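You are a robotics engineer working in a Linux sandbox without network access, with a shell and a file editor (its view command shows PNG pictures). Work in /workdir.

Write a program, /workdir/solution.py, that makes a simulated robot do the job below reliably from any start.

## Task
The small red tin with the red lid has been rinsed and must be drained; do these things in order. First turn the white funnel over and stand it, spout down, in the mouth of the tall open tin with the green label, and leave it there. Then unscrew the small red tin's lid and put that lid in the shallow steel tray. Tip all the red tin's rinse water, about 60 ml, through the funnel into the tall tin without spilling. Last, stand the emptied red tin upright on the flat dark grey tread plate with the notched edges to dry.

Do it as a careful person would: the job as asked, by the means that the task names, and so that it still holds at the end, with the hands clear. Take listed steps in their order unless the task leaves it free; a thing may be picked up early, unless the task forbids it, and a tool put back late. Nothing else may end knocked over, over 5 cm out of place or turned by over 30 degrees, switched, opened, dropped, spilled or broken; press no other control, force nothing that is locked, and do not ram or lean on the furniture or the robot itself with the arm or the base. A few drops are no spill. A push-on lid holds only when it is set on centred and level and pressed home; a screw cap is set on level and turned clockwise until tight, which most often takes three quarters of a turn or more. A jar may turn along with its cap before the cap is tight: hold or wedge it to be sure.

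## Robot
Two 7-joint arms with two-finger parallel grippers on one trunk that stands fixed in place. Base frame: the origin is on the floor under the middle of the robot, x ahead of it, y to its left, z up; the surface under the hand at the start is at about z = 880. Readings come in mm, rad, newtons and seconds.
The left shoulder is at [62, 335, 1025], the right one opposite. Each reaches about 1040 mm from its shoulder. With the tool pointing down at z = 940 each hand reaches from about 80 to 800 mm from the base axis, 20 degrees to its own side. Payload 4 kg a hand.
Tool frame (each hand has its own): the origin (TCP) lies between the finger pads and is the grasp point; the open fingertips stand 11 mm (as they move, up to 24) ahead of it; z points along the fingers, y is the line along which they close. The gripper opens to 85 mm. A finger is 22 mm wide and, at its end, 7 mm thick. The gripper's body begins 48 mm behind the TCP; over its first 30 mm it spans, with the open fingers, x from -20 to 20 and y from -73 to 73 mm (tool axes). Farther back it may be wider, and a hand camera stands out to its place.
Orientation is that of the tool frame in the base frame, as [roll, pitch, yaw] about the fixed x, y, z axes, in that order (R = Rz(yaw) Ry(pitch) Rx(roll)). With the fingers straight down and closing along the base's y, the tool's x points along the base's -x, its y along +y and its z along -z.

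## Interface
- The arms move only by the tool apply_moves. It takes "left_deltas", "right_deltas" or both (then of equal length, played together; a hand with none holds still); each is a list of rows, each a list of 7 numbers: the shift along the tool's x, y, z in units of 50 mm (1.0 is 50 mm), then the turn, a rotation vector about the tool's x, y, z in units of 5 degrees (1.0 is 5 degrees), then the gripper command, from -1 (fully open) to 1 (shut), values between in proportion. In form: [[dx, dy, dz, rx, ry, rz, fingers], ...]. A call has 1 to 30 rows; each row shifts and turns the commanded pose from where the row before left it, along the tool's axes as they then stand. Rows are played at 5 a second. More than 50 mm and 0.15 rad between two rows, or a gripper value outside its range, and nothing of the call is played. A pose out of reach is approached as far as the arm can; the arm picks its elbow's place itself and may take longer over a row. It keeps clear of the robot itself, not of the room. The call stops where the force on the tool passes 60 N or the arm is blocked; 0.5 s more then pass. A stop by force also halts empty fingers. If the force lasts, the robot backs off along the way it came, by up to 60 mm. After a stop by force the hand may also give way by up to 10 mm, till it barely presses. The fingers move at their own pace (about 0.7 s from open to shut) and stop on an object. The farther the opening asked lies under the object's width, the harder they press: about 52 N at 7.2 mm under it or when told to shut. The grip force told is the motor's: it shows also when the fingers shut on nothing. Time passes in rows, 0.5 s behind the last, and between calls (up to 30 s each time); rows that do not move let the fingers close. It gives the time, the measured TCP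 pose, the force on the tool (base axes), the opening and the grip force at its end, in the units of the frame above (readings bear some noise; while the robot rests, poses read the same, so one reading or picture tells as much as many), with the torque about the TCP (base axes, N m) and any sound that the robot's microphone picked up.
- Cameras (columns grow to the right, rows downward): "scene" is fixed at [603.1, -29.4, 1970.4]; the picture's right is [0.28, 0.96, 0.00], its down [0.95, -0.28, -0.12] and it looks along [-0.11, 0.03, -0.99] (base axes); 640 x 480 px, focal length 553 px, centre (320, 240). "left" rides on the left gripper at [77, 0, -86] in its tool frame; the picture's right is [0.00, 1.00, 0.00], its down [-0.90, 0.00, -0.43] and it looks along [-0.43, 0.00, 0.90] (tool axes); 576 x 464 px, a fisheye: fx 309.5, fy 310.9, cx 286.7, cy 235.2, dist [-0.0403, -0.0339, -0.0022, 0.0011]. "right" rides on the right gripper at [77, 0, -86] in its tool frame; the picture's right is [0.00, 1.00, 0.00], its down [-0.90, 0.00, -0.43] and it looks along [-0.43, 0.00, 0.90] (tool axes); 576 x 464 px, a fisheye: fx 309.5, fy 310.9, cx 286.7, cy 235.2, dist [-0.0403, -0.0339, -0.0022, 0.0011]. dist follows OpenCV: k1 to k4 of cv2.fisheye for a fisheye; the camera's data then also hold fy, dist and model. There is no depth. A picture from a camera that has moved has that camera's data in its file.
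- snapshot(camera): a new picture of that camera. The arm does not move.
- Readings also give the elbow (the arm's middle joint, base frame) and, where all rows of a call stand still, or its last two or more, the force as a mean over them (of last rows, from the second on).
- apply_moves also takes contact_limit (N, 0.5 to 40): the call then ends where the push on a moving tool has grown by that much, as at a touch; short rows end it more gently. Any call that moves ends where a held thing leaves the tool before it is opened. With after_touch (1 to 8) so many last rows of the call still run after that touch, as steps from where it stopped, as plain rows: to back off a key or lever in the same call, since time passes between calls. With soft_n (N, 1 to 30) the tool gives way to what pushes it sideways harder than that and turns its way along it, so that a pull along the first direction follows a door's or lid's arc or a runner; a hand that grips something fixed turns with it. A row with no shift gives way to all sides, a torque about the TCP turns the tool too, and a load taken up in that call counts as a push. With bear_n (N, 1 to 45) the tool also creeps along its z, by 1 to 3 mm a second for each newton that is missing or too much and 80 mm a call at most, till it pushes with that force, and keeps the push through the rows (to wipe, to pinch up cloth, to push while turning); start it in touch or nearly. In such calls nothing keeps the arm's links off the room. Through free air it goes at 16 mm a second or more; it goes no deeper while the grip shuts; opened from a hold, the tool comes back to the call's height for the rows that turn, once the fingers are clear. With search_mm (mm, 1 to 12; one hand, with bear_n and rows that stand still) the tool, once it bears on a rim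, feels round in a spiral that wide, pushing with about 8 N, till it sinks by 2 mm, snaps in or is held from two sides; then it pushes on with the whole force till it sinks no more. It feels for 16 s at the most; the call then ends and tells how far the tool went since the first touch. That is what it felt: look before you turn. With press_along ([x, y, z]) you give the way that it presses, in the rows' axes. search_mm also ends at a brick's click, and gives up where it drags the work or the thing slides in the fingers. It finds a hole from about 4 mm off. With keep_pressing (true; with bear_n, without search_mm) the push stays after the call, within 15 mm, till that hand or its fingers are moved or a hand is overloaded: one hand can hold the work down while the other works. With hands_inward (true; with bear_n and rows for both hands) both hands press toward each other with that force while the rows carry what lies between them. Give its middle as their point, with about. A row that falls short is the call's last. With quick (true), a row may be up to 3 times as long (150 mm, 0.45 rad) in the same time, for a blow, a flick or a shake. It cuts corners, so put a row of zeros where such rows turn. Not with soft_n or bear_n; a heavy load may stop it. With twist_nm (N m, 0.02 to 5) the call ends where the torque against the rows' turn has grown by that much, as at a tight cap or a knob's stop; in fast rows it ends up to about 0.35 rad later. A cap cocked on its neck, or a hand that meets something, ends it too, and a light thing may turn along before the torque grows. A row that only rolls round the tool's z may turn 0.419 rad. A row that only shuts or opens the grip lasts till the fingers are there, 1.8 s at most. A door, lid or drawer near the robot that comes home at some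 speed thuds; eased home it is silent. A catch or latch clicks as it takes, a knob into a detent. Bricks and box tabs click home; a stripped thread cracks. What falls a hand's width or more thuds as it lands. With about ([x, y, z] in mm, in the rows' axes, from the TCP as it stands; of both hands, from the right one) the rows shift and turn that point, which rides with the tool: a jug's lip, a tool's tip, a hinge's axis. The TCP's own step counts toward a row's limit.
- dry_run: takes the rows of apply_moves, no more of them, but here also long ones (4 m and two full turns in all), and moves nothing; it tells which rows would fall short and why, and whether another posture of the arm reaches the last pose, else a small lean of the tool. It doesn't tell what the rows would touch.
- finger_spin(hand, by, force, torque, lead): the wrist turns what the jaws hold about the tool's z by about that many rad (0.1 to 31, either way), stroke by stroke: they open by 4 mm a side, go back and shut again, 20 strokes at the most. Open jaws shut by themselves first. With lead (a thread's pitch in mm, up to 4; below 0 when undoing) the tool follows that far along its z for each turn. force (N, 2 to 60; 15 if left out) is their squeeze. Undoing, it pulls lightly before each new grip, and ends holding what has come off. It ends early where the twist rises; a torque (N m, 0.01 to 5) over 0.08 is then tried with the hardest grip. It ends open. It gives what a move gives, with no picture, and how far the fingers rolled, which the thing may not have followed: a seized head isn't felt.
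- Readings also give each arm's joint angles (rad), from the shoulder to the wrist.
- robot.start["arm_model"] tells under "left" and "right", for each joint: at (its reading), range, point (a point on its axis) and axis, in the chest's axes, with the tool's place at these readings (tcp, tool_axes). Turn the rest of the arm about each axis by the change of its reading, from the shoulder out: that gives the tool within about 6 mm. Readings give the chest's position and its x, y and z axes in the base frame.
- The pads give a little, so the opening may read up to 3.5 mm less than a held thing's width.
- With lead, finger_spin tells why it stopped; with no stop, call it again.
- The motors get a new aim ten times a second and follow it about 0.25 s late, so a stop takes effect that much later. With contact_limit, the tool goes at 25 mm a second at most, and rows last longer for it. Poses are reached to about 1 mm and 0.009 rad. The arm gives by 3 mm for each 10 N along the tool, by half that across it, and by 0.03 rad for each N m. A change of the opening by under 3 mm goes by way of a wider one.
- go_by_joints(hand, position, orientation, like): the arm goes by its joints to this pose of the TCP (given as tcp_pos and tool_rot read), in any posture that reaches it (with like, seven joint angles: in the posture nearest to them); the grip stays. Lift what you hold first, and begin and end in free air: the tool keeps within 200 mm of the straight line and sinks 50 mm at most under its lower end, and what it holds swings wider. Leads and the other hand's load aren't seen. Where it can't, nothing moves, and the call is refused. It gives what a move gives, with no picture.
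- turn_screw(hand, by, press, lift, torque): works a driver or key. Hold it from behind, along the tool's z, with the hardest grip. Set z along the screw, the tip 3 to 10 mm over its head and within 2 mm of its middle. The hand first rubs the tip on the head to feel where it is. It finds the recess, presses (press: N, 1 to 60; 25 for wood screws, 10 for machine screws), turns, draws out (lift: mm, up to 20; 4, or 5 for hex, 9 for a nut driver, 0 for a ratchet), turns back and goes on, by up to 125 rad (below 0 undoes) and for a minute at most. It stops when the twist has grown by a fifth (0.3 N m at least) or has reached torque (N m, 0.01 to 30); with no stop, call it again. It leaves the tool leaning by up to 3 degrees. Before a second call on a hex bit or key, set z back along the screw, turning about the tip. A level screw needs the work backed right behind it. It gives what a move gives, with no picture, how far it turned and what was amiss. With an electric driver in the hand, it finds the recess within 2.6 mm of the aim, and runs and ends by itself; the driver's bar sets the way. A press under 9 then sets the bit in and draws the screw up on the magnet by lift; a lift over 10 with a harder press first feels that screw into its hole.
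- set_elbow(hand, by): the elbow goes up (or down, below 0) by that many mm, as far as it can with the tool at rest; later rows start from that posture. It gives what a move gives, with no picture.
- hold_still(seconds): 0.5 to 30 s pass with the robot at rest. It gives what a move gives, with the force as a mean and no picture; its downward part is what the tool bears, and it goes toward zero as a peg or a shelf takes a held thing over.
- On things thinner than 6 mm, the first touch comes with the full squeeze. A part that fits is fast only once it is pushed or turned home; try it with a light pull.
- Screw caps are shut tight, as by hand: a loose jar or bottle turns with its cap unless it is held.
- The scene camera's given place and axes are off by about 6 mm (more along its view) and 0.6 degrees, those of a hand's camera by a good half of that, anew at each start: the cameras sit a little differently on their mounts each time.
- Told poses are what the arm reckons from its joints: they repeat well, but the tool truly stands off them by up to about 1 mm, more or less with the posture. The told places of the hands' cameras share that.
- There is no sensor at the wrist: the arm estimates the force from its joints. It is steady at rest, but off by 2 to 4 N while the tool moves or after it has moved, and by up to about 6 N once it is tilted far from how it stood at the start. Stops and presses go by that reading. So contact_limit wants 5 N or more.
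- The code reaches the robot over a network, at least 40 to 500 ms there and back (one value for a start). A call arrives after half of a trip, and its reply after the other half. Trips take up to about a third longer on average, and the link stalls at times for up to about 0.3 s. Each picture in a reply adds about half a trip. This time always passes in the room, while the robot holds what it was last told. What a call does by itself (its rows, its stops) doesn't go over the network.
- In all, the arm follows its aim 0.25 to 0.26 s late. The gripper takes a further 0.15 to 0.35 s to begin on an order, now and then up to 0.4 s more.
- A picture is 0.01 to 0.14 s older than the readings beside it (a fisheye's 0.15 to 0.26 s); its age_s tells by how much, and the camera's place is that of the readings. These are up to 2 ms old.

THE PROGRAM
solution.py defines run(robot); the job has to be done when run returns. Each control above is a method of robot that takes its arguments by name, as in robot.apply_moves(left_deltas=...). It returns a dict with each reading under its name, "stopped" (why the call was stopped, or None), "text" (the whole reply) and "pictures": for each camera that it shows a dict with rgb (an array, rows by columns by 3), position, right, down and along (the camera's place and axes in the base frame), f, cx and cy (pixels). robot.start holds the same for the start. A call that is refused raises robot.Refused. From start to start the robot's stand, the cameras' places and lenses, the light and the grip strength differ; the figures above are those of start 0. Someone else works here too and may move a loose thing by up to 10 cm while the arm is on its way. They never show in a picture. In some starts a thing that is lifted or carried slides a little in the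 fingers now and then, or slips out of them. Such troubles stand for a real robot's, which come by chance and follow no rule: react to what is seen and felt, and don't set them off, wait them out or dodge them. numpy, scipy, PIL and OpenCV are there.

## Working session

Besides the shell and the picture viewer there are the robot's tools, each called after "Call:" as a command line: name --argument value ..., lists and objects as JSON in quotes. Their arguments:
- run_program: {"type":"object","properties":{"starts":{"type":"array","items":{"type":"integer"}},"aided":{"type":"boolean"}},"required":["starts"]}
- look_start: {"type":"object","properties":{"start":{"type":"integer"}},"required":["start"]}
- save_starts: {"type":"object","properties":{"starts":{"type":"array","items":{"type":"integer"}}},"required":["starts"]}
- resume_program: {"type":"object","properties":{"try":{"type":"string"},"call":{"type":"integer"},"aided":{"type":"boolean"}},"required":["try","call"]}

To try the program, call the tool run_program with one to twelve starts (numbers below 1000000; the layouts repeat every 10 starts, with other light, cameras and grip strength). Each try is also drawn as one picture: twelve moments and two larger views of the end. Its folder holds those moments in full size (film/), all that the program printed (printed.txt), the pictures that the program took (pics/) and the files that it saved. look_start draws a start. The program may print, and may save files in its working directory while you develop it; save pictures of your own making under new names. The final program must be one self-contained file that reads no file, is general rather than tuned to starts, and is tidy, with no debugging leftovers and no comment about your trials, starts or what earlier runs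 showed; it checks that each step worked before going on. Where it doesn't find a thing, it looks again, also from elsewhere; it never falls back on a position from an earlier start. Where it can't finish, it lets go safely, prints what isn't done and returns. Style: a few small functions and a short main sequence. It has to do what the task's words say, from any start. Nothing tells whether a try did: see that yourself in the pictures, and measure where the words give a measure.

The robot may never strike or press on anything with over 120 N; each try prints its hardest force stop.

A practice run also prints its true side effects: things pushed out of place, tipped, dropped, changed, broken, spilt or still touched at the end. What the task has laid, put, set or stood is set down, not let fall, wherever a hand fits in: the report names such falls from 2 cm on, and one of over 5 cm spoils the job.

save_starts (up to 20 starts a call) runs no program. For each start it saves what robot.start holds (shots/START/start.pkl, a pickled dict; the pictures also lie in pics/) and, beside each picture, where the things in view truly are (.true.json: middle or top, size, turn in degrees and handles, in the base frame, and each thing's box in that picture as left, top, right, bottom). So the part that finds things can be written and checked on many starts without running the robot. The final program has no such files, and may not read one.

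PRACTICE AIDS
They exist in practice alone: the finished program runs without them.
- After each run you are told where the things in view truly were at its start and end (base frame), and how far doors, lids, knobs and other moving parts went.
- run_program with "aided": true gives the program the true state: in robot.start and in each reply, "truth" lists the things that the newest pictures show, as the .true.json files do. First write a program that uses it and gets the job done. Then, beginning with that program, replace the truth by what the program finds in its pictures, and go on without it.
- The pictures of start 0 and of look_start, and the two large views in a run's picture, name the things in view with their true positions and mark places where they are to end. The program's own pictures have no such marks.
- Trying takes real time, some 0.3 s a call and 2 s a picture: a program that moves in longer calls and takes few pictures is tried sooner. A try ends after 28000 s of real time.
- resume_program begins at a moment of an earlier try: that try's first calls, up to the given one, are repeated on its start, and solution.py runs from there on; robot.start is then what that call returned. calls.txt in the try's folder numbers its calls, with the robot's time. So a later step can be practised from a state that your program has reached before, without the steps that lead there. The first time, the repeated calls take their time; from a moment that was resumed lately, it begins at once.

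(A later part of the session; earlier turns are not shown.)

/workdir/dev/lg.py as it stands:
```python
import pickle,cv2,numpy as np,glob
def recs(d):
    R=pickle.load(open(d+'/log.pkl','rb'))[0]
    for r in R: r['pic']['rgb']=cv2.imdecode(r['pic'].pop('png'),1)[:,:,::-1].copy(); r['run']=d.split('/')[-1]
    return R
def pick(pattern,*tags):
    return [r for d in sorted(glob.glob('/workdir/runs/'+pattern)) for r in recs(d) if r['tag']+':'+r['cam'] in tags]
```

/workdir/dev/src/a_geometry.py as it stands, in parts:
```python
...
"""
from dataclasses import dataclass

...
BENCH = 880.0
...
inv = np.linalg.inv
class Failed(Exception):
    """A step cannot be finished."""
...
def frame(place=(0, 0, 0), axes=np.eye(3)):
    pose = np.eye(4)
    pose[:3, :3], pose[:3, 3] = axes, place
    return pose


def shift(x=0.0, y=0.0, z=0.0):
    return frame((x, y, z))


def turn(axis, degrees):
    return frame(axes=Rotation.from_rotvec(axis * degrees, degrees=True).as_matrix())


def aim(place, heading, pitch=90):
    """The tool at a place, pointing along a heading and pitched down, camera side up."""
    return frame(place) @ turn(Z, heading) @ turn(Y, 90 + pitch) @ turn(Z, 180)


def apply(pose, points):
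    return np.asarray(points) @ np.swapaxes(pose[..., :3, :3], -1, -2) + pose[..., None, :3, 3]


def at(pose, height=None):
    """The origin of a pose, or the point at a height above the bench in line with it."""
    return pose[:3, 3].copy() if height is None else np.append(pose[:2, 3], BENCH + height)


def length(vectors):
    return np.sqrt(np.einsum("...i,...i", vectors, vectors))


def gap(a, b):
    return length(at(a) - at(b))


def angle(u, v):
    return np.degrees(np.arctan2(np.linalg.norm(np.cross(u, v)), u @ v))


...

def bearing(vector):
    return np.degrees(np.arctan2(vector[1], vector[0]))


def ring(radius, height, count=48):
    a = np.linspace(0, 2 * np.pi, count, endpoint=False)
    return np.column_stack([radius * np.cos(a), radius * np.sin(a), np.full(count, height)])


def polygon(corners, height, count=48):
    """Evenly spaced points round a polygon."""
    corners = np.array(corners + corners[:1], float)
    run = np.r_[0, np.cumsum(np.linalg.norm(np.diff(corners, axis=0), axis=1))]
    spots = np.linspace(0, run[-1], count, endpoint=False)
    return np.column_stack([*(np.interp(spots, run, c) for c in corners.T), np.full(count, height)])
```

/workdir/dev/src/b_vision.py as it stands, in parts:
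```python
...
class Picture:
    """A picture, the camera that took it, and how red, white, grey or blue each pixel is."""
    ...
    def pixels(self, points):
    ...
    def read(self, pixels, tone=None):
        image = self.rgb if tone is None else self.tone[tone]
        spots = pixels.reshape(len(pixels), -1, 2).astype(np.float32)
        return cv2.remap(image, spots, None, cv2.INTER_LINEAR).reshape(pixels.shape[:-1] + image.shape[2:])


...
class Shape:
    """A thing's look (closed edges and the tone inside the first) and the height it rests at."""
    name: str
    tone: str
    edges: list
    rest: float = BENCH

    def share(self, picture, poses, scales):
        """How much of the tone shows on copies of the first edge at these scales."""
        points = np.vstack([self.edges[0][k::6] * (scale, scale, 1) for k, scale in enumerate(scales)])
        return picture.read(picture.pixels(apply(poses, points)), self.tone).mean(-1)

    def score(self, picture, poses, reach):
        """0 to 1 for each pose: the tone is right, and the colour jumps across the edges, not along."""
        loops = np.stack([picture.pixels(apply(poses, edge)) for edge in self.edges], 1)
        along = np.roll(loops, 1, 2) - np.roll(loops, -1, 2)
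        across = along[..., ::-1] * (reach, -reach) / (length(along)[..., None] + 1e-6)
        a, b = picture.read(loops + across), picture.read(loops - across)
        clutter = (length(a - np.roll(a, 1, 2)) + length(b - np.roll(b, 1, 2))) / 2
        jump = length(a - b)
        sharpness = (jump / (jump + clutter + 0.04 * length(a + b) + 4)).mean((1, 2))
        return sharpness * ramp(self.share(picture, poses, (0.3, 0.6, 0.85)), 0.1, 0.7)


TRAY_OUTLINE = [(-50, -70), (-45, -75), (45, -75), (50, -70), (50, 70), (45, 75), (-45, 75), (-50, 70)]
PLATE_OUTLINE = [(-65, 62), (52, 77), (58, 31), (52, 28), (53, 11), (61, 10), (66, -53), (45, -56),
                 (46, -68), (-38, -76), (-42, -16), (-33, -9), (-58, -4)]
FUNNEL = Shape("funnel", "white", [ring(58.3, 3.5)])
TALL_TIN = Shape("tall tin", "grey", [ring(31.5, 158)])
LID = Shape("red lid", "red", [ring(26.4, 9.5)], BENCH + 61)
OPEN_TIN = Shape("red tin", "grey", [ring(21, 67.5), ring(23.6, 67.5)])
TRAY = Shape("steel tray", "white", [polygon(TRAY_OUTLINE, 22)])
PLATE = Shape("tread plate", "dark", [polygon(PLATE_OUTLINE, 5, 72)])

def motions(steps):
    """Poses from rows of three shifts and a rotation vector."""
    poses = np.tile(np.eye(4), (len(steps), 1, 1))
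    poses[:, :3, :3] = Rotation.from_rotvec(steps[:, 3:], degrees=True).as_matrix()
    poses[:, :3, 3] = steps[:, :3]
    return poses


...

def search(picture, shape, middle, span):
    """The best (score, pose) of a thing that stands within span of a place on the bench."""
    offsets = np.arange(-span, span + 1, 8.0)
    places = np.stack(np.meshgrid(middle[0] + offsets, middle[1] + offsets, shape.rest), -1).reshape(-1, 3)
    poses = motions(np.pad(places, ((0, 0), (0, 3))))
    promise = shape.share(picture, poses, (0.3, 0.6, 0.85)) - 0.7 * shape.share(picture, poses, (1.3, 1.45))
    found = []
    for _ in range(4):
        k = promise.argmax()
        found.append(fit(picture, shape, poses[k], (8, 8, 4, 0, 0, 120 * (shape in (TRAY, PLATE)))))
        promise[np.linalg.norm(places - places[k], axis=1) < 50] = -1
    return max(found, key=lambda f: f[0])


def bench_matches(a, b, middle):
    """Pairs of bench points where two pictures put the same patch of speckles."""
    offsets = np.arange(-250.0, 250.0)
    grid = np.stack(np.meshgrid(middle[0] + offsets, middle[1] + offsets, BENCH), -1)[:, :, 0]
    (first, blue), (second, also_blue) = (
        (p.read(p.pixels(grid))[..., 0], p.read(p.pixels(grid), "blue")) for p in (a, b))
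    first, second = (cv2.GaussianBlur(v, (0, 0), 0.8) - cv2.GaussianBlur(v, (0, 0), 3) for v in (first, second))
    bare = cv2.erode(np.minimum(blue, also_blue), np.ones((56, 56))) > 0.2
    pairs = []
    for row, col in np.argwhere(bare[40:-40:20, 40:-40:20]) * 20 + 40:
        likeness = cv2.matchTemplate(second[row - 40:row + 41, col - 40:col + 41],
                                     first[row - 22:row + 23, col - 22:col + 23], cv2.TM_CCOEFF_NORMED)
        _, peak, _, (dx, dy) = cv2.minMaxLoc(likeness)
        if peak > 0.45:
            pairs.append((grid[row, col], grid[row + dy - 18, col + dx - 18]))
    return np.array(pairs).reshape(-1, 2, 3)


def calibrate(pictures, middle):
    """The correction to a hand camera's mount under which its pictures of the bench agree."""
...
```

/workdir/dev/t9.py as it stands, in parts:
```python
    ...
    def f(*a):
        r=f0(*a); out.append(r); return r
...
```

View /tmp/a.png

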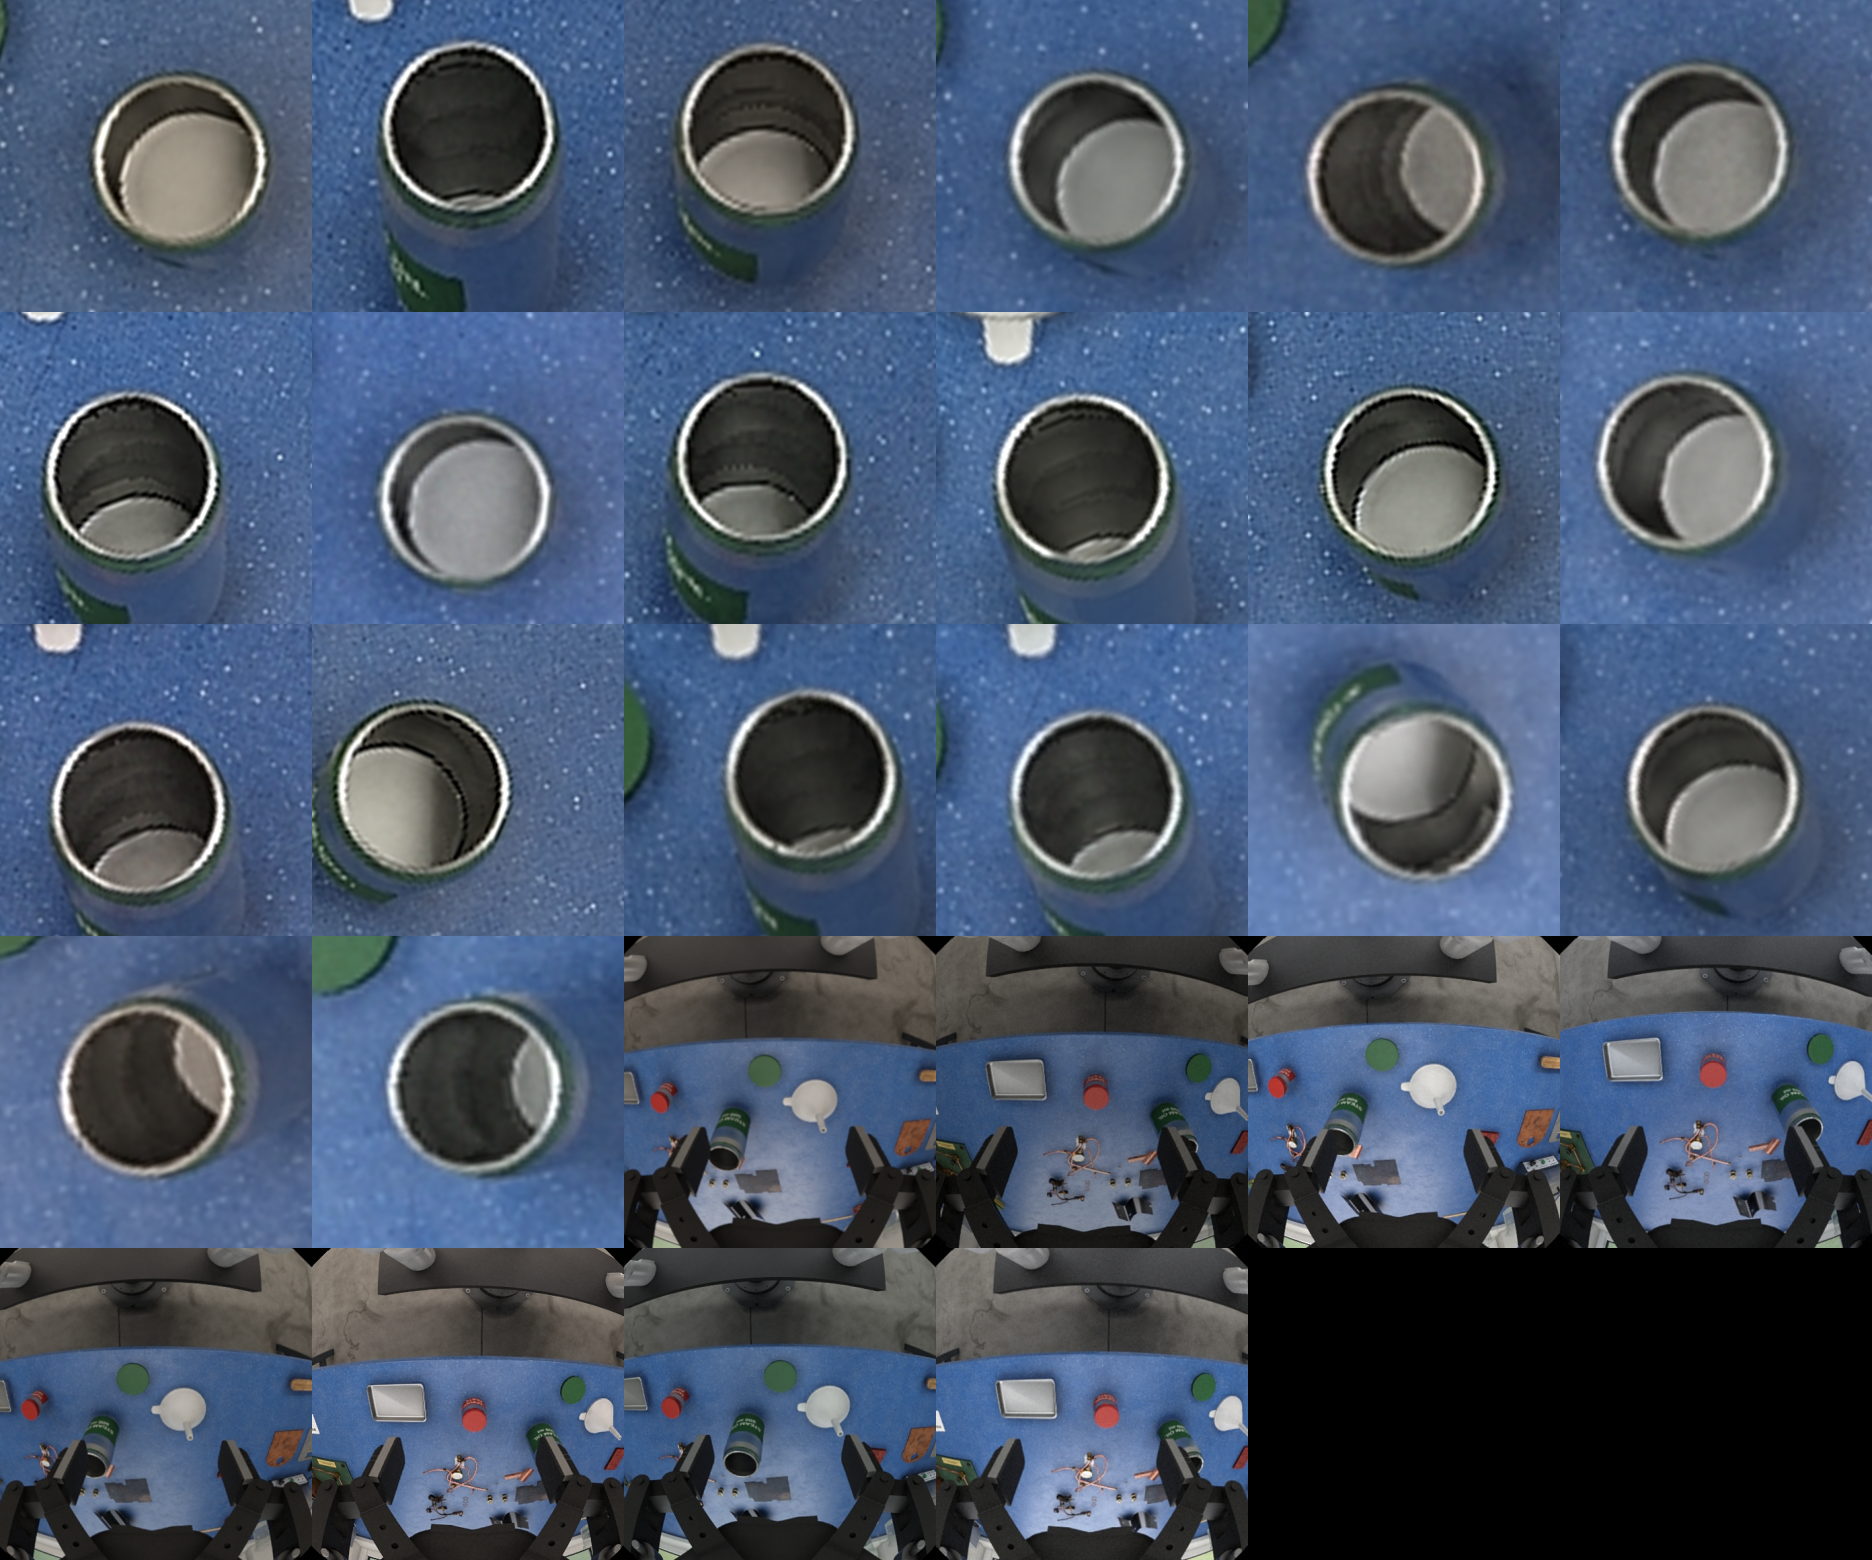

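```bash
cd /workdir/dev; python - <<'E'
s=open('src/b_vision.py').read()
a=s.index('def search'); b=s.index('def bench_matches')
s=s[:a]+'''def search(picture, shape, middle, span):
    """The best (score, pose) of a thing that rests within reach and within span of a place."""
    offsets = np.arange(-span, span + 1, 8.0)
    places = np.stack(np.meshgrid(middle[0] + offsets, middle[1] + offsets, shape.rest), -1).reshape(-1, 3)
    places = places[(places[:, 0] > 280) & (length(places[:, :2]) < 930)]
    poses = motions(np.pad(places, ((0, 0), (0, 3))))
    promise = shape.share(picture, poses, (0.3, 0.6, 0.85)) - 0.7 * shape.share(picture, poses, (1.3, 1.45))
    likely = np.argsort(-promise)[:1500]
    promise[likely] += 2 * shape.score(picture, poses[likely], 4)
    found = []
    for _ in range(4):
        k = promise.argmax()
        score, pose = fit(picture, shape, poses[k], (8, 8, 4, 0, 0, 0 if shape.round else 120))
        pose[2, 3] = shape.rest
        found.append((score - 0.15 * shape.share(picture, pose[None], (1.3, 1.45))[0], pose))
        promise[length(places - places[k]) < 50] = -1
    return max(found, key=lambda result: result[0])


'''+s[b:]
s=s.replace("    rest: float = BENCH\n","    rest: float = BENCH\n    round: bool = True\n")
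s=s.replace("[polygon(TRAY_OUTLINE, 22)])","[polygon(TRAY_OUTLINE, 22)], round=False)").replace("[polygon(PLATE_OUTLINE, 5, 72)])","[polygon(PLATE_OUTLINE, 5, 72)], round=False)")
s=s.replace('''TALL_TIN = ''','''SEATED_FUNNEL = Shape("funnel in the tall tin", "white", [ring(58.3, -3.5)], BENCH + 202)
TALL_TIN = ''')
s=s.replace('''OPEN_TIN = ''','''LOOSE_LID = Shape("red lid", "red", LID.edges, BENCH + 2)
OPEN_TIN = ''')
open('src/b_vision.py','w').write(s)
E
cat > src/c_rig.py <<'E'

# ---------------------------------------------------------------- moving

SIDE = {"left": 1, "right": -1}
HIGH = 330.0
POSTURE = {("left", "down"): [0.03, 0.4, -0.2, 1.58, 0.09, 1.17, 1.31],
           ("left", "level"): [1.03, 0.4, 0.19, 2.0, -0.05, -0.5, -0.13],
           ("right", "down"): [0.35, 0.43, -0.15, 1.59, 0.07, 1.13, -0.6],
           ("right", "level"): [0.07, 0.36, -0.05, 1.85, -1.67, 1.42, 2.22]}
HAND_BOXES = [((-11, 11), (-50, 50), (-20, 20)), ((-20, 20), (-70, 70), (-85, -25)),
              ((-56, -30), (-20, 20), (-122, -82)), ((63, 100), (-16, 16), (-118, -84)),
              ((0, 83), (-46, 46), (-162, -140)), ((-42, 42), (-42, 42), (-310, -110))]
HAND = np.vstack([np.stack(np.meshgrid(*(np.linspace(*side, 6) for side in box)), -1).reshape(-1, 3)
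                  for box in HAND_BOXES])


@dataclass
class Load:
    """What a hand bears: its pose in the tool frame, the opening on it and where it may be put back."""
    shape: Shape
    grip: np.ndarray
    width: float
    home: np.ndarray


class Rig:
    """The robot with its latest readings, what the hands bear and where things were last seen."""

    def __init__(self, robot):
        self.robot = robot
        self.readings = dict(robot.start)
        self.command = {"left": -1.0, "right": -1.0}
        self.mount = dict.fromkeys(("left", "right", "scene"), np.eye(4))
        self.load = {}
        self.seen = {}

    def call(self, name, **arguments):
        try:
            reply = getattr(self.robot, name)(**arguments)
        except self.robot.Refused as refusal:
            raise Failed(f"{name} was refused: {refusal}") from refusal
        self.readings.update(reply)
        return reply

    def pose(self, hand):
        axes = Rotation.from_euler("xyz", self.readings[hand + "_tool_rot"])
        return frame(self.readings[hand + "_tcp_pos"], axes.as_matrix())

    def opening(self, hand):
        return self.readings[hand + "_opening"]

    def look(self, camera):
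        return Picture(self.call("snapshot", camera=camera)["pictures"][camera], self.mount[camera])

    def rows(self, hand, poses, speed, spin):
        """Rows that lead straight through the poses at a speed (mm/s) and spin (degrees/s)."""
        rows, last = [], self.pose(hand)
        for pose in poses:
            change, last = inv(last) @ pose, pose
            twist = Rotation.from_matrix(change[:3, :3]).as_rotvec(degrees=True)
            count = 1 + int(5 * max(length(at(change)) / speed, length(twist) / spin))
            for k in range(count):
                step = at(change) @ turn(twist, k / count)[:3, :3]
                rows.append((np.r_[step / 50, twist / 5] / count).tolist() + [self.command[hand]])
        return rows

    def reaches(self, hand, poses):
        rows = self.rows(hand, poses, 1e6, 1e6)
        return "every row is in reach" in self.call("dry_run", **{hand + "_deltas": rows})["text"]

    def touches(self, hand, *poses, speed=200, spin=38, **limit):
        """Moves through the poses; tells whether something stopped the hand on the way."""
        rows = self.rows(hand, poses, speed, spin)
        return any(self.call("apply_moves", **{hand + "_deltas": rows[k:k + 30]}, **limit)["stopped"]
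                   for k in range(0, len(rows), 30))

    def move(self, hand, *poses, **manner):
        if self.touches(hand, *poses, **manner):
            raise Failed(f"the {hand} hand was stopped: {self.readings['stopped']}")
        if gap(self.pose(hand), poses[-1]) > 10 or swing(self.pose(hand), poses[-1]) > 5:
            raise Failed(f"the {hand} hand fell short of its aim")

    def rise(self, hand, height=HIGH, **manner):
        here = self.pose(hand)
        if here[2, 3] < BENCH + height - 3:
            self.move(hand, frame(at(here, height), here[:3, :3]), **manner)

    def travel(self, hand, pose, posture):
        """Takes an empty hand high over the bench to a pose, in a posture that suits what follows."""
        def go(target):
            angles = Rotation.from_matrix(target[:3, :3]).as_euler("xyz")
            if self.call("go_by_joints", hand=hand, position=at(target).tolist(), orientation=angles.tolist(),
                         like=POSTURE[hand, posture])["stopped"]:
                raise Failed(f"the {hand} arm was stopped on its way")

        self.rise(hand)
        try:
            go(pose)
        except Failed:
            go(aim((500, 330 * SIDE[hand], BENCH + 420), -45 * SIDE[hand], 60))
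            go(pose)

    def fingers(self, hand, width):
        self.command[hand] = 1 - 2 * width / 85
        self.call("apply_moves", **{hand + "_deltas": [[0, 0, 0, 0, 0, 0, self.command[hand]]]})

    def grasp(self, hand, width):
        """Shuts the fingers on something that should be about this wide."""
        self.fingers(hand, 0)
        if abs(self.opening(hand) - width) > 5:
            raise Failed(f"the {hand} hand shut to {self.opening(hand)} mm, not to about {width}")

    def bear(self, hand, shape, pose, home=None):
        self.load[hand] = Load(shape, inv(self.pose(hand)) @ pose, self.opening(hand),
                               pose if home is None else home)

    def release(self, hand, width):
        self.load.pop(hand, None)
        self.fingers(hand, width)

E
cat > src/d_skills.py <<'E'

# ---------------------------------------------------------------- finding and handling things

MIDDLE = np.array([600.0, 0, BENCH])
LOOKOUTS = [(470, 340, 180), (600, 200, 90), (560, 330, 0)]
SURE, LIKELY = 0.6, 0.48


def tour(rig, hand):
    """Yields pictures of one half of the bench from several places."""
    for x, y, heading in LOOKOUTS:
        pose = aim((x, y * SIDE[hand], BENCH + HIGH), -heading * SIDE[hand])
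        rig.travel(hand, pose, "down")
        yield rig.look(hand)


def survey(rig):
    """Calibrates both hand cameras, and finds the tall tin, which the hands must keep clear of."""
    for hand, side in SIDE.items():
        rig.mount[hand] = calibrate([rig.look(hand), *tour(rig, hand)], MIDDLE + (-50, 250 * side, 0))
    find(rig, TALL_TIN)


def spot(rig, camera, shape, span=130):
    """A thing's pose in a new picture, sought round where it was last seen; None if it is not there."""
    score, pose = search(rig.look(camera), shape, at(rig.seen[shape]), span)
    if score < LIKELY:
        return None
    rig.seen[shape] = pose
    return pose


def find(rig, *shapes):
    """Seeks one of these things with every camera, then from other places; gives the one found."""
    def pictures():
        yield from map(rig.look, ("scene", "left", "right"))
        for hand in SIDE:
            if hand not in rig.load:
                yield from tour(rig, hand)
                yield rig.look("scene")

    found = []
    for picture in pictures():
        found += [(*search(picture, shape, MIDDLE, 560), shape) for shape in shapes]
        score, pose, shape = max(found, key=lambda result: result[0])
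        if score > SURE:
            break
    if score < LIKELY:
        raise Failed(f"the {shapes[0].name} is nowhere to be seen")
    rig.seen[shape] = pose
    return shape


def room(rig, pose):
    """How far a hand at this pose stays from the tall tin and a funnel in it."""
    seated = SEATED_FUNNEL in rig.seen
    tin, radius, top = (rig.seen[SEATED_FUNNEL], 75, 205) if seated else (rig.seen[TALL_TIN], 40, 160)
    points = apply(pose, HAND) - at(tin, top)
    return np.maximum(length(points[:, :2]) - radius, points[:, 2]).min()


def fan(middle, span, step=10):
    """Headings round a preferred one, the nearest first."""
    return sorted(middle + np.arange(-span, span + 1, step), key=lambda heading: abs(heading - middle))


def roomiest(rig, poses):
    """The first of these hand poses that has room enough, or else the one with the most."""
    return max(poses, key=lambda pose: min(room(rig, pose), 20))


def close_in(rig, hand, eye, shape, route, speed=200):
    """Follows the poses that route gives for a thing, with a look at it after each.

    Where the thing has moved meanwhile, the hand goes back to the first pose and starts again.
    """
    stage = 0
    for _ in range(14):
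        thing = rig.seen[shape]
        poses = route(thing)
        rig.move(hand, poses[stage], speed=speed, **({"contact_limit": 10} if stage else {}))
        seen = spot(rig, eye, shape)
        if seen is None or gap(seen, thing) > 7:
            if stage:
                rig.move(hand, *poses[stage - 1::-1], speed=speed)
            if seen is None:
                find(rig, shape)
            stage = 0
        elif stage + 1 < len(poses):
            stage += 1
        else:
            return route(seen)[-1]
    raise Failed(f"the {shape.name} does not stay in one place")


def in_hand(rig, hand, eye, spread):
    """Measures anew how a hand's load sits in the fingers."""
    load, tool = rig.load[hand], rig.pose(hand)
    score, pose = fit(rig.look(eye), load.shape, tool @ load.grip, spread, tool)
    if score < LIKELY or rig.opening(hand) < load.width / 2:
        raise Failed(f"the {load.shape.name} has slipped in the {hand} hand")
    load.grip = inv(tool) @ pose
    return load.grip


def standing(rig, hand, place):
    """The hand's pose that brings its load to a place, leant forward if the hand would touch down first."""
    for lean in range(0, 40, 2):
        pose = place @ shift(x=28) @ turn(Y, lean) @ shift(x=-28) @ inv(rig.load[hand].grip)
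        if apply(pose, HAND)[:, 2].min() > place[2, 3] + 1:
            break
    return pose


def set_down(rig, hand, pose, width):
    """Lowers a load till it touches, at about this pose of the hand, and opens the fingers."""
    rig.move(hand, shift(z=15) @ pose, speed=60, spin=20)
    if not rig.touches(hand, shift(z=-15) @ pose, speed=10, contact_limit=6):
        raise Failed(f"the {rig.load[hand].shape.name} has found nothing to rest on")
    rig.release(hand, width)


def let_go(rig):
    """Puts back whatever the hands still bear, opens them and lifts them clear."""
    for hand in ("right", "left"):
        with suppress(Failed):
            load = rig.load.get(hand)
            if load and rig.opening(hand) > load.width / 2:
                pose = standing(rig, hand, load.home)
                if length(at(pose, 0) - at(rig.pose(hand), 0)) > 50:
                    rig.rise(hand, speed=100)
                    rig.move(hand, frame(at(pose, HIGH), pose[:3, :3]), speed=100, spin=20)
                rig.touches(hand, shift(z=15) @ pose, speed=60, spin=20, contact_limit=10)
                rig.touches(hand, shift(z=-30) @ pose, speed=10, contact_limit=6)
        with suppress(Failed):
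            rig.release(hand, min(rig.opening(hand) + 32, 85))
            rig.touches(hand, rig.pose(hand) @ shift(z=-35), contact_limit=10)
            rig.rise(hand)

E
cat > src/e_steps.py <<'E'

# ---------------------------------------------------------------- the funnel

SPOUT_GRIP = shift(z=103) @ turn(X, 180)
RIM_GRIP = shift(y=-55) @ turn(X, -24) @ shift(z=-2)
OFFERED = aim((540, 27, BENCH + 350), -90, 0) @ turn(X, 180)
LYING = shift(z=55) @ turn(Y, 113) @ turn(Z, 180)


def tab_bearing(picture, funnel):
    points = apply(frame(at(funnel)), ring(69, 3, 72))
    white = picture.read(picture.pixels(points[None]), "white")[0]
    return 5 * np.argmax(sum(np.roll(white, k) for k in (-1, 0, 1)))


def pick_funnel(rig):
    """Lifts the funnel by its spout with the left hand, its tab away from where the right will grip."""
    rig.travel("left", aim(at(rig.seen[FUNNEL], HIGH), -90), "down")
    rig.fingers("left", 50)
    spot(rig, "left", FUNNEL)
    tab = tab_bearing(rig.look("left"), rig.seen[FUNNEL])
    headings = [h for h in fan(-90, 80) if np.cos(np.radians(tab - h + 90)) < 0.6]

    def route(funnel):
        grip = roomiest(rig, [frame(at(funnel)) @ turn(Z, h) @ SPOUT_GRIP for h in headings])
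        return [shift(z=height) @ grip for height in (150, 60, 0)]

    grip = close_in(rig, "left", "left", FUNNEL, route)
    rig.move("left", grip, speed=50)
    rig.grasp("left", 18)
    rig.bear("left", FUNNEL, grip @ inv(SPOUT_GRIP))
    rig.move("left", shift(z=40) @ grip, speed=50)
    in_hand(rig, "left", "left", (5, 1, 8, 1, 10, 1))
    rig.rise("left")


def pass_funnel(rig):
    """Turns the funnel on its side and takes it over by the rim with the right hand."""
    rig.travel("right", shift(-40, -80) @ OFFERED @ RIM_GRIP @ shift(z=-100), "level")
    rig.fingers("right", 45)
    rig.move("left", OFFERED @ inv(rig.load["left"].grip))
    for back, speed in ((60, 200), (0, 75)):
        funnel = rig.pose("left") @ in_hand(rig, "left", "left", (4, 1, 5, 1, 8, 1))
        rig.move("right", funnel @ RIM_GRIP @ shift(z=-back), speed=speed)
    rig.grasp("right", 8.5)
    rig.bear("right", FUNNEL, funnel, frame(at(rig.load["left"].home)) @ turn(Z, 90) @ LYING)
    rig.release("left", 50)
    rig.move("left", rig.pose("left") @ shift(z=-100))


def seat_funnel(rig):
    """Lowers the funnel, spout down, into the tall tin with the right hand while the left watches."""
    def route(tin):
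        grip = rig.load["right"].grip
        return [frame(at(tin, height)) @ turn(Z, 110) @ turn(X, 180) @ inv(grip) for height in (325, 300)]

    rig.move("left", aim(at(rig.seen[TALL_TIN], 400) + (0, 250, 0), -90, 20))
    rig.move("right", route(rig.seen[TALL_TIN])[0])
    in_hand(rig, "right", "left", (5, 2, 5, 2, 8, 1))
    pose = close_in(rig, "right", "right", TALL_TIN, route)
    rig.move("right", shift(z=-70) @ pose, contact_limit=8)
    in_hand(rig, "right", "left", (4, 2, 4, 2, 6, 1))
    rig.touches("right", shift(z=-96) @ route(rig.seen[TALL_TIN])[-1], speed=20, contact_limit=8)
    rig.release("right", 22)
    rig.move("right", rig.pose("right") @ shift(z=-80), speed=75)


def check_seat(rig, eye):
    """Makes sure that the funnel stands straight in the tall tin."""
    guess = frame(at(rig.seen.get(SEATED_FUNNEL, rig.seen[TALL_TIN]), 202))
    score, pose = fit(rig.look(eye), SEATED_FUNNEL, guess, (6, 6, 3, 8, 8, 0), guess @ shift(z=-45))
    if score < LIKELY or tilt(pose) > 12 or abs(pose[2, 3] - guess[2, 3]) > 12:
        raise Failed("the funnel does not stand straight in the tall tin")
    rig.seen[SEATED_FUNNEL] = frame(at(pose, 202))


def stand_funnel(rig):
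    find(rig, FUNNEL)
    pick_funnel(rig)
    pass_funnel(rig)
    seat_funnel(rig)
    check_seat(rig, "left")


# ---------------------------------------------------------------- the red tin

TIN_GRIP = aim((-6, 0, 30), 0, 22)
LID_GRIP = aim((0, 0, 22), 0)


def heading_of(pose):
    """The bearing of a hand's camera side."""
    return bearing(pose[:3, 1]) + 90


def hold_tin(rig, shape):
    """Takes the red tin, shut or open, round its middle with the left hand, and leaves it standing."""
    def route(tin):
        grip = roomiest(rig, [frame(at(tin, 0)) @ turn(Z, h) @ TIN_GRIP for h in fan(-40, 50)])
        return [grip @ inv(TIN_GRIP) @ shift(-10, 0, height) @ TIN_GRIP for height in (90, 0)]

    rig.travel("right", aim((480, -380, BENCH + HIGH), 0), "down")
    rig.travel("left", shift(z=HIGH - 120) @ route(rig.seen[shape])[0], "level")
    rig.fingers("left", 85)
    tin = close_in(rig, "left", "left", shape, route) @ inv(TIN_GRIP) @ shift(x=10)
    rig.move("left", tin @ TIN_GRIP, speed=50)
    rig.grasp("left", 54)
    rig.bear("left", OPEN_TIN, tin)


def reach_lid(rig, shape, heading):
    """Brings the open right hand down round the lid; gives the hand's pose there."""
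    def route(lid):
        return [frame(at(lid)) @ shift(z=height) @ turn(Z, heading) @ LID_GRIP for height in (130, 0)]

    rig.rise("right")
    rig.move("right", shift(z=HIGH - 200) @ route(rig.seen[shape])[0])
    rig.fingers("right", 66)
    return close_in(rig, "right", "right", shape, route)


def unscrew(rig):
    """Turns the lid anticlockwise stroke by stroke, till a light pull takes it off."""
    start = reach_lid(rig, LID, heading_of(rig.pose("left")) - 45)
    for stroke in range(10):
        rig.move("right", start)
        rig.grasp("right", 52.5)
        start = shift(z=1 if stroke < 4 else 0) @ start
        end = start @ turn(Z, -80)
        rig.move("right", end, spin=28)
        if stroke >= 3:
            if not rig.touches("right", shift(z=10) @ end, speed=10, contact_limit=8):
                return rig.bear("right", LID, rig.pose("right") @ inv(LID_GRIP), end @ inv(LID_GRIP))
            rig.move("right", end)
        rig.fingers("right", 66)
    raise Failed("the lid does not come off")


def lay_lid(rig):
    """Lays the lid that the right hand holds in the middle of the tray."""
    def route(tray):
        heading = (bearing(tray[:3, 0]) + 90) % 180 - 90
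        return [frame(at(tray, height)) @ turn(Z, heading) @ LID_GRIP for height in (170, 70)]

    rig.rise("right", 210, speed=100)
    find(rig, TRAY)
    set_down(rig, "right", shift(z=-66) @ close_in(rig, "right", "right", TRAY, route), 64)
    rig.rise("right", 220)


def lid_in_tray(rig):
    x, y, _ = at(inv(rig.seen[TRAY]) @ rig.seen[LOOSE_LID])
    return abs(x) < 30 and abs(y) < 55


def open_tin(rig):
    if find(rig, LID) is LID:
        hold_tin(rig, LID)
        unscrew(rig)
    lay_lid(rig)
    rig.seen[LOOSE_LID] = rig.seen[TRAY]
    if spot(rig, "right", LOOSE_LID) is None or not lid_in_tray(rig):
        raise Failed("the lid is not in the tray")


def tin_grip(rig):
    """Measures how the open tin sits in the left hand; it must still be square and held low."""
    grip = in_hand(rig, "left", "left", (12, 2, 12, 3, 15, 3))
    along, _, height = at(inv(grip))
    if swing(inv(grip), TIN_GRIP) > 18 or height > 39 or not -17 < along < 16:
        raise Failed("the red tin has slid too far in the fingers")
    return grip


def lift_tin(rig):
    """Lifts the open tin gently to above the funnel's rim, with looks at how it sits on the way."""
    if "left" not in rig.load:
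        hold_tin(rig, find(rig, OPEN_TIN))
    for height, speed in ((65, 25), (110, 25), (290, 75)):
        tin_grip(rig)
        rig.rise("left", height, speed=speed)


def tipped(funnel, heading, degrees, grip):
    """The left hand's pose with the tin tipped sideways, its lip just short of the funnel's middle."""
    height = np.interp(degrees, (0, 50), (100, 58))
    lip = frame(at(funnel)) @ turn(Z, heading) @ shift(0, -8, height)
    return lip @ turn(X, -degrees) @ shift(0, -24, -68) @ inv(grip)


def drain_tin(rig):
    rig.rise("right")
    rig.move("right", aim(at(rig.seen[SEATED_FUNNEL], 370) + (10, -250, 0), 75, 40))
    lift_tin(rig)
    heading = -60

    def route(funnel):
        grip = tin_grip(rig)
        return [shift(z=30) @ tipped(funnel, heading, 0, grip), tipped(funnel, heading, 0, grip)]

    close_in(rig, "left", "right", SEATED_FUNNEL, route, speed=100)
    for first, last, step in ((5, 45, 5), (47, 91, 2), (94, 127, 3)):
        grip = tin_grip(rig)
        rig.move("left", *(tipped(rig.seen[SEATED_FUNNEL], heading, d, grip) for d in range(first, last + 1, step)))
    rig.call("hold_still", seconds=3)
    grip = in_hand(rig, "left", "left", (12, 2, 12, 3, 15, 3))
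    emptied = tilt(rig.pose("left") @ grip) > 115
    rig.move("left", *(tipped(rig.seen[SEATED_FUNNEL], heading, d, grip) for d in range(120, -1, -5)))
    if not emptied:
        raise Failed("the red tin was not tipped far enough")


def park_tin(rig):
    def route(plate):
        in_hand(rig, "left", "left", (12, 2, 12, 3, 15, 3))
        spot_on_plate = frame(apply(plate, [(5, 2, 5)])[0])
        pose = roomiest(rig, [standing(rig, "left", spot_on_plate @ turn(Z, h)) for h in fan(-45, 40)])
        return [shift(z=height) @ pose for height in (255, 60)]

    if "left" not in rig.load:
        lift_tin(rig)
    rig.rise("left", 290, speed=100)
    find(rig, PLATE)
    rig.move("right", aim(at(rig.seen[PLATE], 300) + (-170, -230, 0), 60, 45))
    pose = close_in(rig, "left", "right", PLATE, route, speed=100)
    set_down(rig, "left", shift(z=-60) @ pose, 85)
    rig.move("left", rig.pose("left") @ shift(z=-10), rig.pose("left") @ shift(z=-20), speed=50)
    rig.rise("left", 160, speed=100)
    rig.seen[OPEN_TIN] = rig.seen[PLATE]
    tin = spot(rig, "left", OPEN_TIN)
    if tin is None or gap(tin, rig.seen[PLATE]) > 25:
        raise Failed("the red tin does not stand on the plate")


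# ---------------------------------------------------------------- the job

STEPS = [(survey, "look over the bench"),
         (stand_funnel, "stand the funnel in the tall tin"),
         (open_tin, "unscrew the red tin's lid and put it in the tray"),
         (drain_tin, "tip the rinse water through the funnel"),
         (park_tin, "stand the red tin on the tread plate")]


def attempt(rig, step, tries=4):
    """Does a step; after a trouble it puts everything down and begins the step again."""
    for _ in range(tries):
        try:
            step(rig)
            return True
        except Failed as trouble:
            print("Trouble:", trouble)
            let_go(rig)
    return False


def run(robot):
    rig = Rig(robot)
    for k, (step, _) in enumerate(STEPS):
        if not attempt(rig, step):
            print("Not done:", "; ".join(words for _, words in STEPS[k:]))
            return
    let_go(rig)
    print("Done.")
E
python - <<'E'
s=open('src/a_geometry.py').read()
s=s.replace("from dataclasses import dataclass","from contextlib import suppress\nfrom dataclasses import dataclass")
a=s.index("def angle("); b=s.index("def bearing")
s=s[:a]+'''def swing(a, b):
    """The angle between the orientations of two poses."""
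    return np.degrees(Rotation.from_matrix(a[:3, :3].T @ b[:3, :3]).magnitude())


def tilt(pose):
    return np.degrees(np.arccos(np.clip(pose[2, 2], -1, 1)))


'''+s[b:]
open('src/a_geometry.py','w').write(s)
E
cat > dbg.py <<'E'


# ======== development logging
import pickle, warnings, sys, traceback
warnings.simplefilter('ignore')
_KEEP={'funnel':'funnel','steam oil tin':'tall','tapping paste tin':'red','tread plate':'plate','steel parts tray':'tray'}
LOG=[]; _tr={}; _n=[0]
def _where():
    return '/'.join(f.name for f in traceback.extract_stack() if f.filename==_where.__code__.co_filename and not f.name.startswith(('_','<')) and f.name not in ('run','attempt','call'))
def _truth(r):
    for t in r.get('truth',[]) or []:
        k=_KEEP.get(t['name']) or ('lid' if t['name']=='lid' and t['size'][0]<60 else None)
        if k: _tr[k]={x:t[x] for x in ('centre','yaw','tilt')}
_call0=Rig.call
def _call(s,name,**kw):
    try: r=_call0(s,name,**kw)
    except Failed as e:
        LOG.append(dict(kind='refused',n=_n[0],where=_where(),text=str(e))); raise
    _n[0]+=1; _truth(r)
    LOG.append(dict(kind='call',n=_n[0],name=name,where=_where(),t=s.readings['t'],stopped=r.get('stopped'),text=r['text'] if name=='dry_run' or r.get('stopped') else '',truth=dict(_tr),now={k:v for k,v in s.readings.items() if k.startswith(('left_','right_'))}))
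    return r
Rig.call=_call
_look0=Rig.look
def _look(s,c):
    p=_look0(s,c); p.n=_n[0]; p.cam=c; return p
Rig.look=_look
_search0,_fit0=search,fit; _depth=[0]
def _rec(kind,picture,shape,r):
    LOG.append(dict(kind=kind,n=picture.n,cam=picture.cam,where=_where(),shape=[k for k,v in globals().items() if v is shape][0],score=r[0],pose=r[1].copy(),camera=picture.camera,truth=dict(_tr)))
def _search(picture,shape,*a):
    _depth[0]=1; r=_search0(picture,shape,*a); _depth[0]=0; _rec('search',picture,shape,r); return r
def _fit(picture,shape,*a):
    r=_fit0(picture,shape,*a)
    if not _depth[0]: _rec('fit',picture,shape,r)
    return r
search,fit=_search,_fit
_run0=run
def run(robot):
    _truth(robot.start)
    try: _run0(robot)
    finally: pickle.dump(LOG,open('log.pkl','wb'))
E
cat > mk.sh <<'E'
cd /workdir/dev; cat src/[a-e]_*.py > P.py; cp P.py ../solution.py; [ "$1" = final ] || cat dbg.py "$@" >> ../solution.py; python -c "import P"; wc -l P.py
E
sh mk.sh; python t9.py | head -18
```

```text
768 P.py
('scene', 'funnel') 
  true  [0.8  0.77 0.79 0.79 0.77 0.78 0.78 0.78 0.79 0.76 0.81 0.78 0.79 0.8  0.76 0.76 0.76 0.77 0.79 0.76] 
  false [0.41 0.37 0.39 0.38 0.4  0.4  0.37 0.39 0.39 0.42 0.38 0.38 0.43 0.42 0.41 0.44 0.47 0.4  0.39 0.39] [ 301. -379.]
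('scene', 'tall') 
  true  [0.76 0.86 0.74 0.75 0.74 0.72 0.77 0.73 0.8  0.8  0.74 0.72 0.78 0.72 0.82 0.79 0.76 0.75 0.8  0.81] 
  false [0.43 0.48 0.42 0.41 0.47 0.43 0.46 0.46 0.49 0.45 0.41 0.43 0.44 0.44 0.47 0.45 0.48 0.45 0.47 0.49] [406. -39.]
('scene', 'plate') 
  true  [0.67 0.69 0.68 0.67 0.67 0.67 0.67 0.66 0.69 0.66 0.66 0.69 0.65 0.68 0.66 0.65 0.69 0.65 0.69 0.69] 
  false [0.47 0.49 0.43 0.41 0.39 0.43 0.41 0.32 0.46 0.35 0.49 0.27 0.39 0.31 0.43 0.39 0.36 0.36 0.44 0.46] [296.  17.]
('scene', 'lid') 
  true  [0.79 0.78 0.8  0.78 0.77 0.78 0.79 0.78 0.79 0.77 0.8  0.78 0.79 0.79 0.78 0.78 0.77 0.79 0.78 0.76] 
  false [0.5  0.52 0.52 0.49 0.49 0.49 0.51 0.48 0.51 0.51 0.5  0.5  0.51 0.49 0.5  0.5  0.47 0.49 0.47 0.48] [604. 377.]
('scene', 'tray') 
  true  [0.78 0.61 0.75 0.76 0.76 0.76 0.63 0.77 0.7  0.47 0.79 0.76 0.57 0.6  0.58 0.   0.77 0.62 0.75] 
  false [0.44 0.38 0.39 0.46 0.33 0.42 0.39 0.33 0.48 0.44 0.4  0.35 0.43 0.33 0.43 0.48 0.38 0.41 0.53] [318. 154.]
('scene', 'red') 
  true  [0 0 0 0 0 0 0 0 0 0 0 0 0 0 0 0 0 0 0 0] 
  false [0.51 0.53 0.6  0.55 0.55 0.52 0.52 0.55 0.51 0.54 0.49 0.53 0.46 0.51 0.55 0.55 0.55 0.56 0.55 0.54] [540.   9.]
```

Call:
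run_program --starts '[20]' --aided true

```text
start 20: the program ran to its end; ended at 78 s after 40 calls; force stops 0; side effects: none; picture: runs/012_start20/film.png
truly, at the start (base frame, mm): funnel middle [500.0, 240.0, 942.0], turned -90.0 degrees; steam oil tin middle [550.0, 50.0, 959.0], turned -90.0 degrees; tapping paste tin middle [470.0, -130.0, 914.0], turned -90.0 degrees; tread plate middle [801.0, 93.0, 883.0], turned -90.0 degrees; lid middle [470.0, -130.0, 946.0], turned -90.0 degrees; lid middle [420.0, 130.0, 885.0], turned -90.0 degrees; steel parts tray middle [450.0, -320.0, 891.0], turned -90.0 degrees
truly, at the end (base frame, mm): funnel middle [500.0, 240.0, 942.0], turned -90.0 degrees; steam oil tin middle [550.0, 50.0, 959.0], turned -90.0 degrees; tapping paste tin middle [470.0, -130.0, 914.0], turned -90.0 degrees; tread plate middle [801.0, 93.0, 883.0], turned -90.0 degrees; lid middle [470.0, -130.0, 946.0], turned -90.0 degrees; steel parts tray middle [450.0, -320.0, 891.0], turned -90.0 degrees
Trouble: go_by_joints was refused: it found no way there; nothing moved
Trouble: go_by_joints was refused: it found no way there; nothing moved
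Trouble: go_by_joints was refused: it found no way there; nothing moved
Trouble: go_by_joints was refused: it found no way there; nothing moved
Not done: look over the bench; stand the funnel in the tall tin; unscrew the red tin's lid and put it in the tray; tip the rinse water through the funnel; stand the red tin on the tread plate
```

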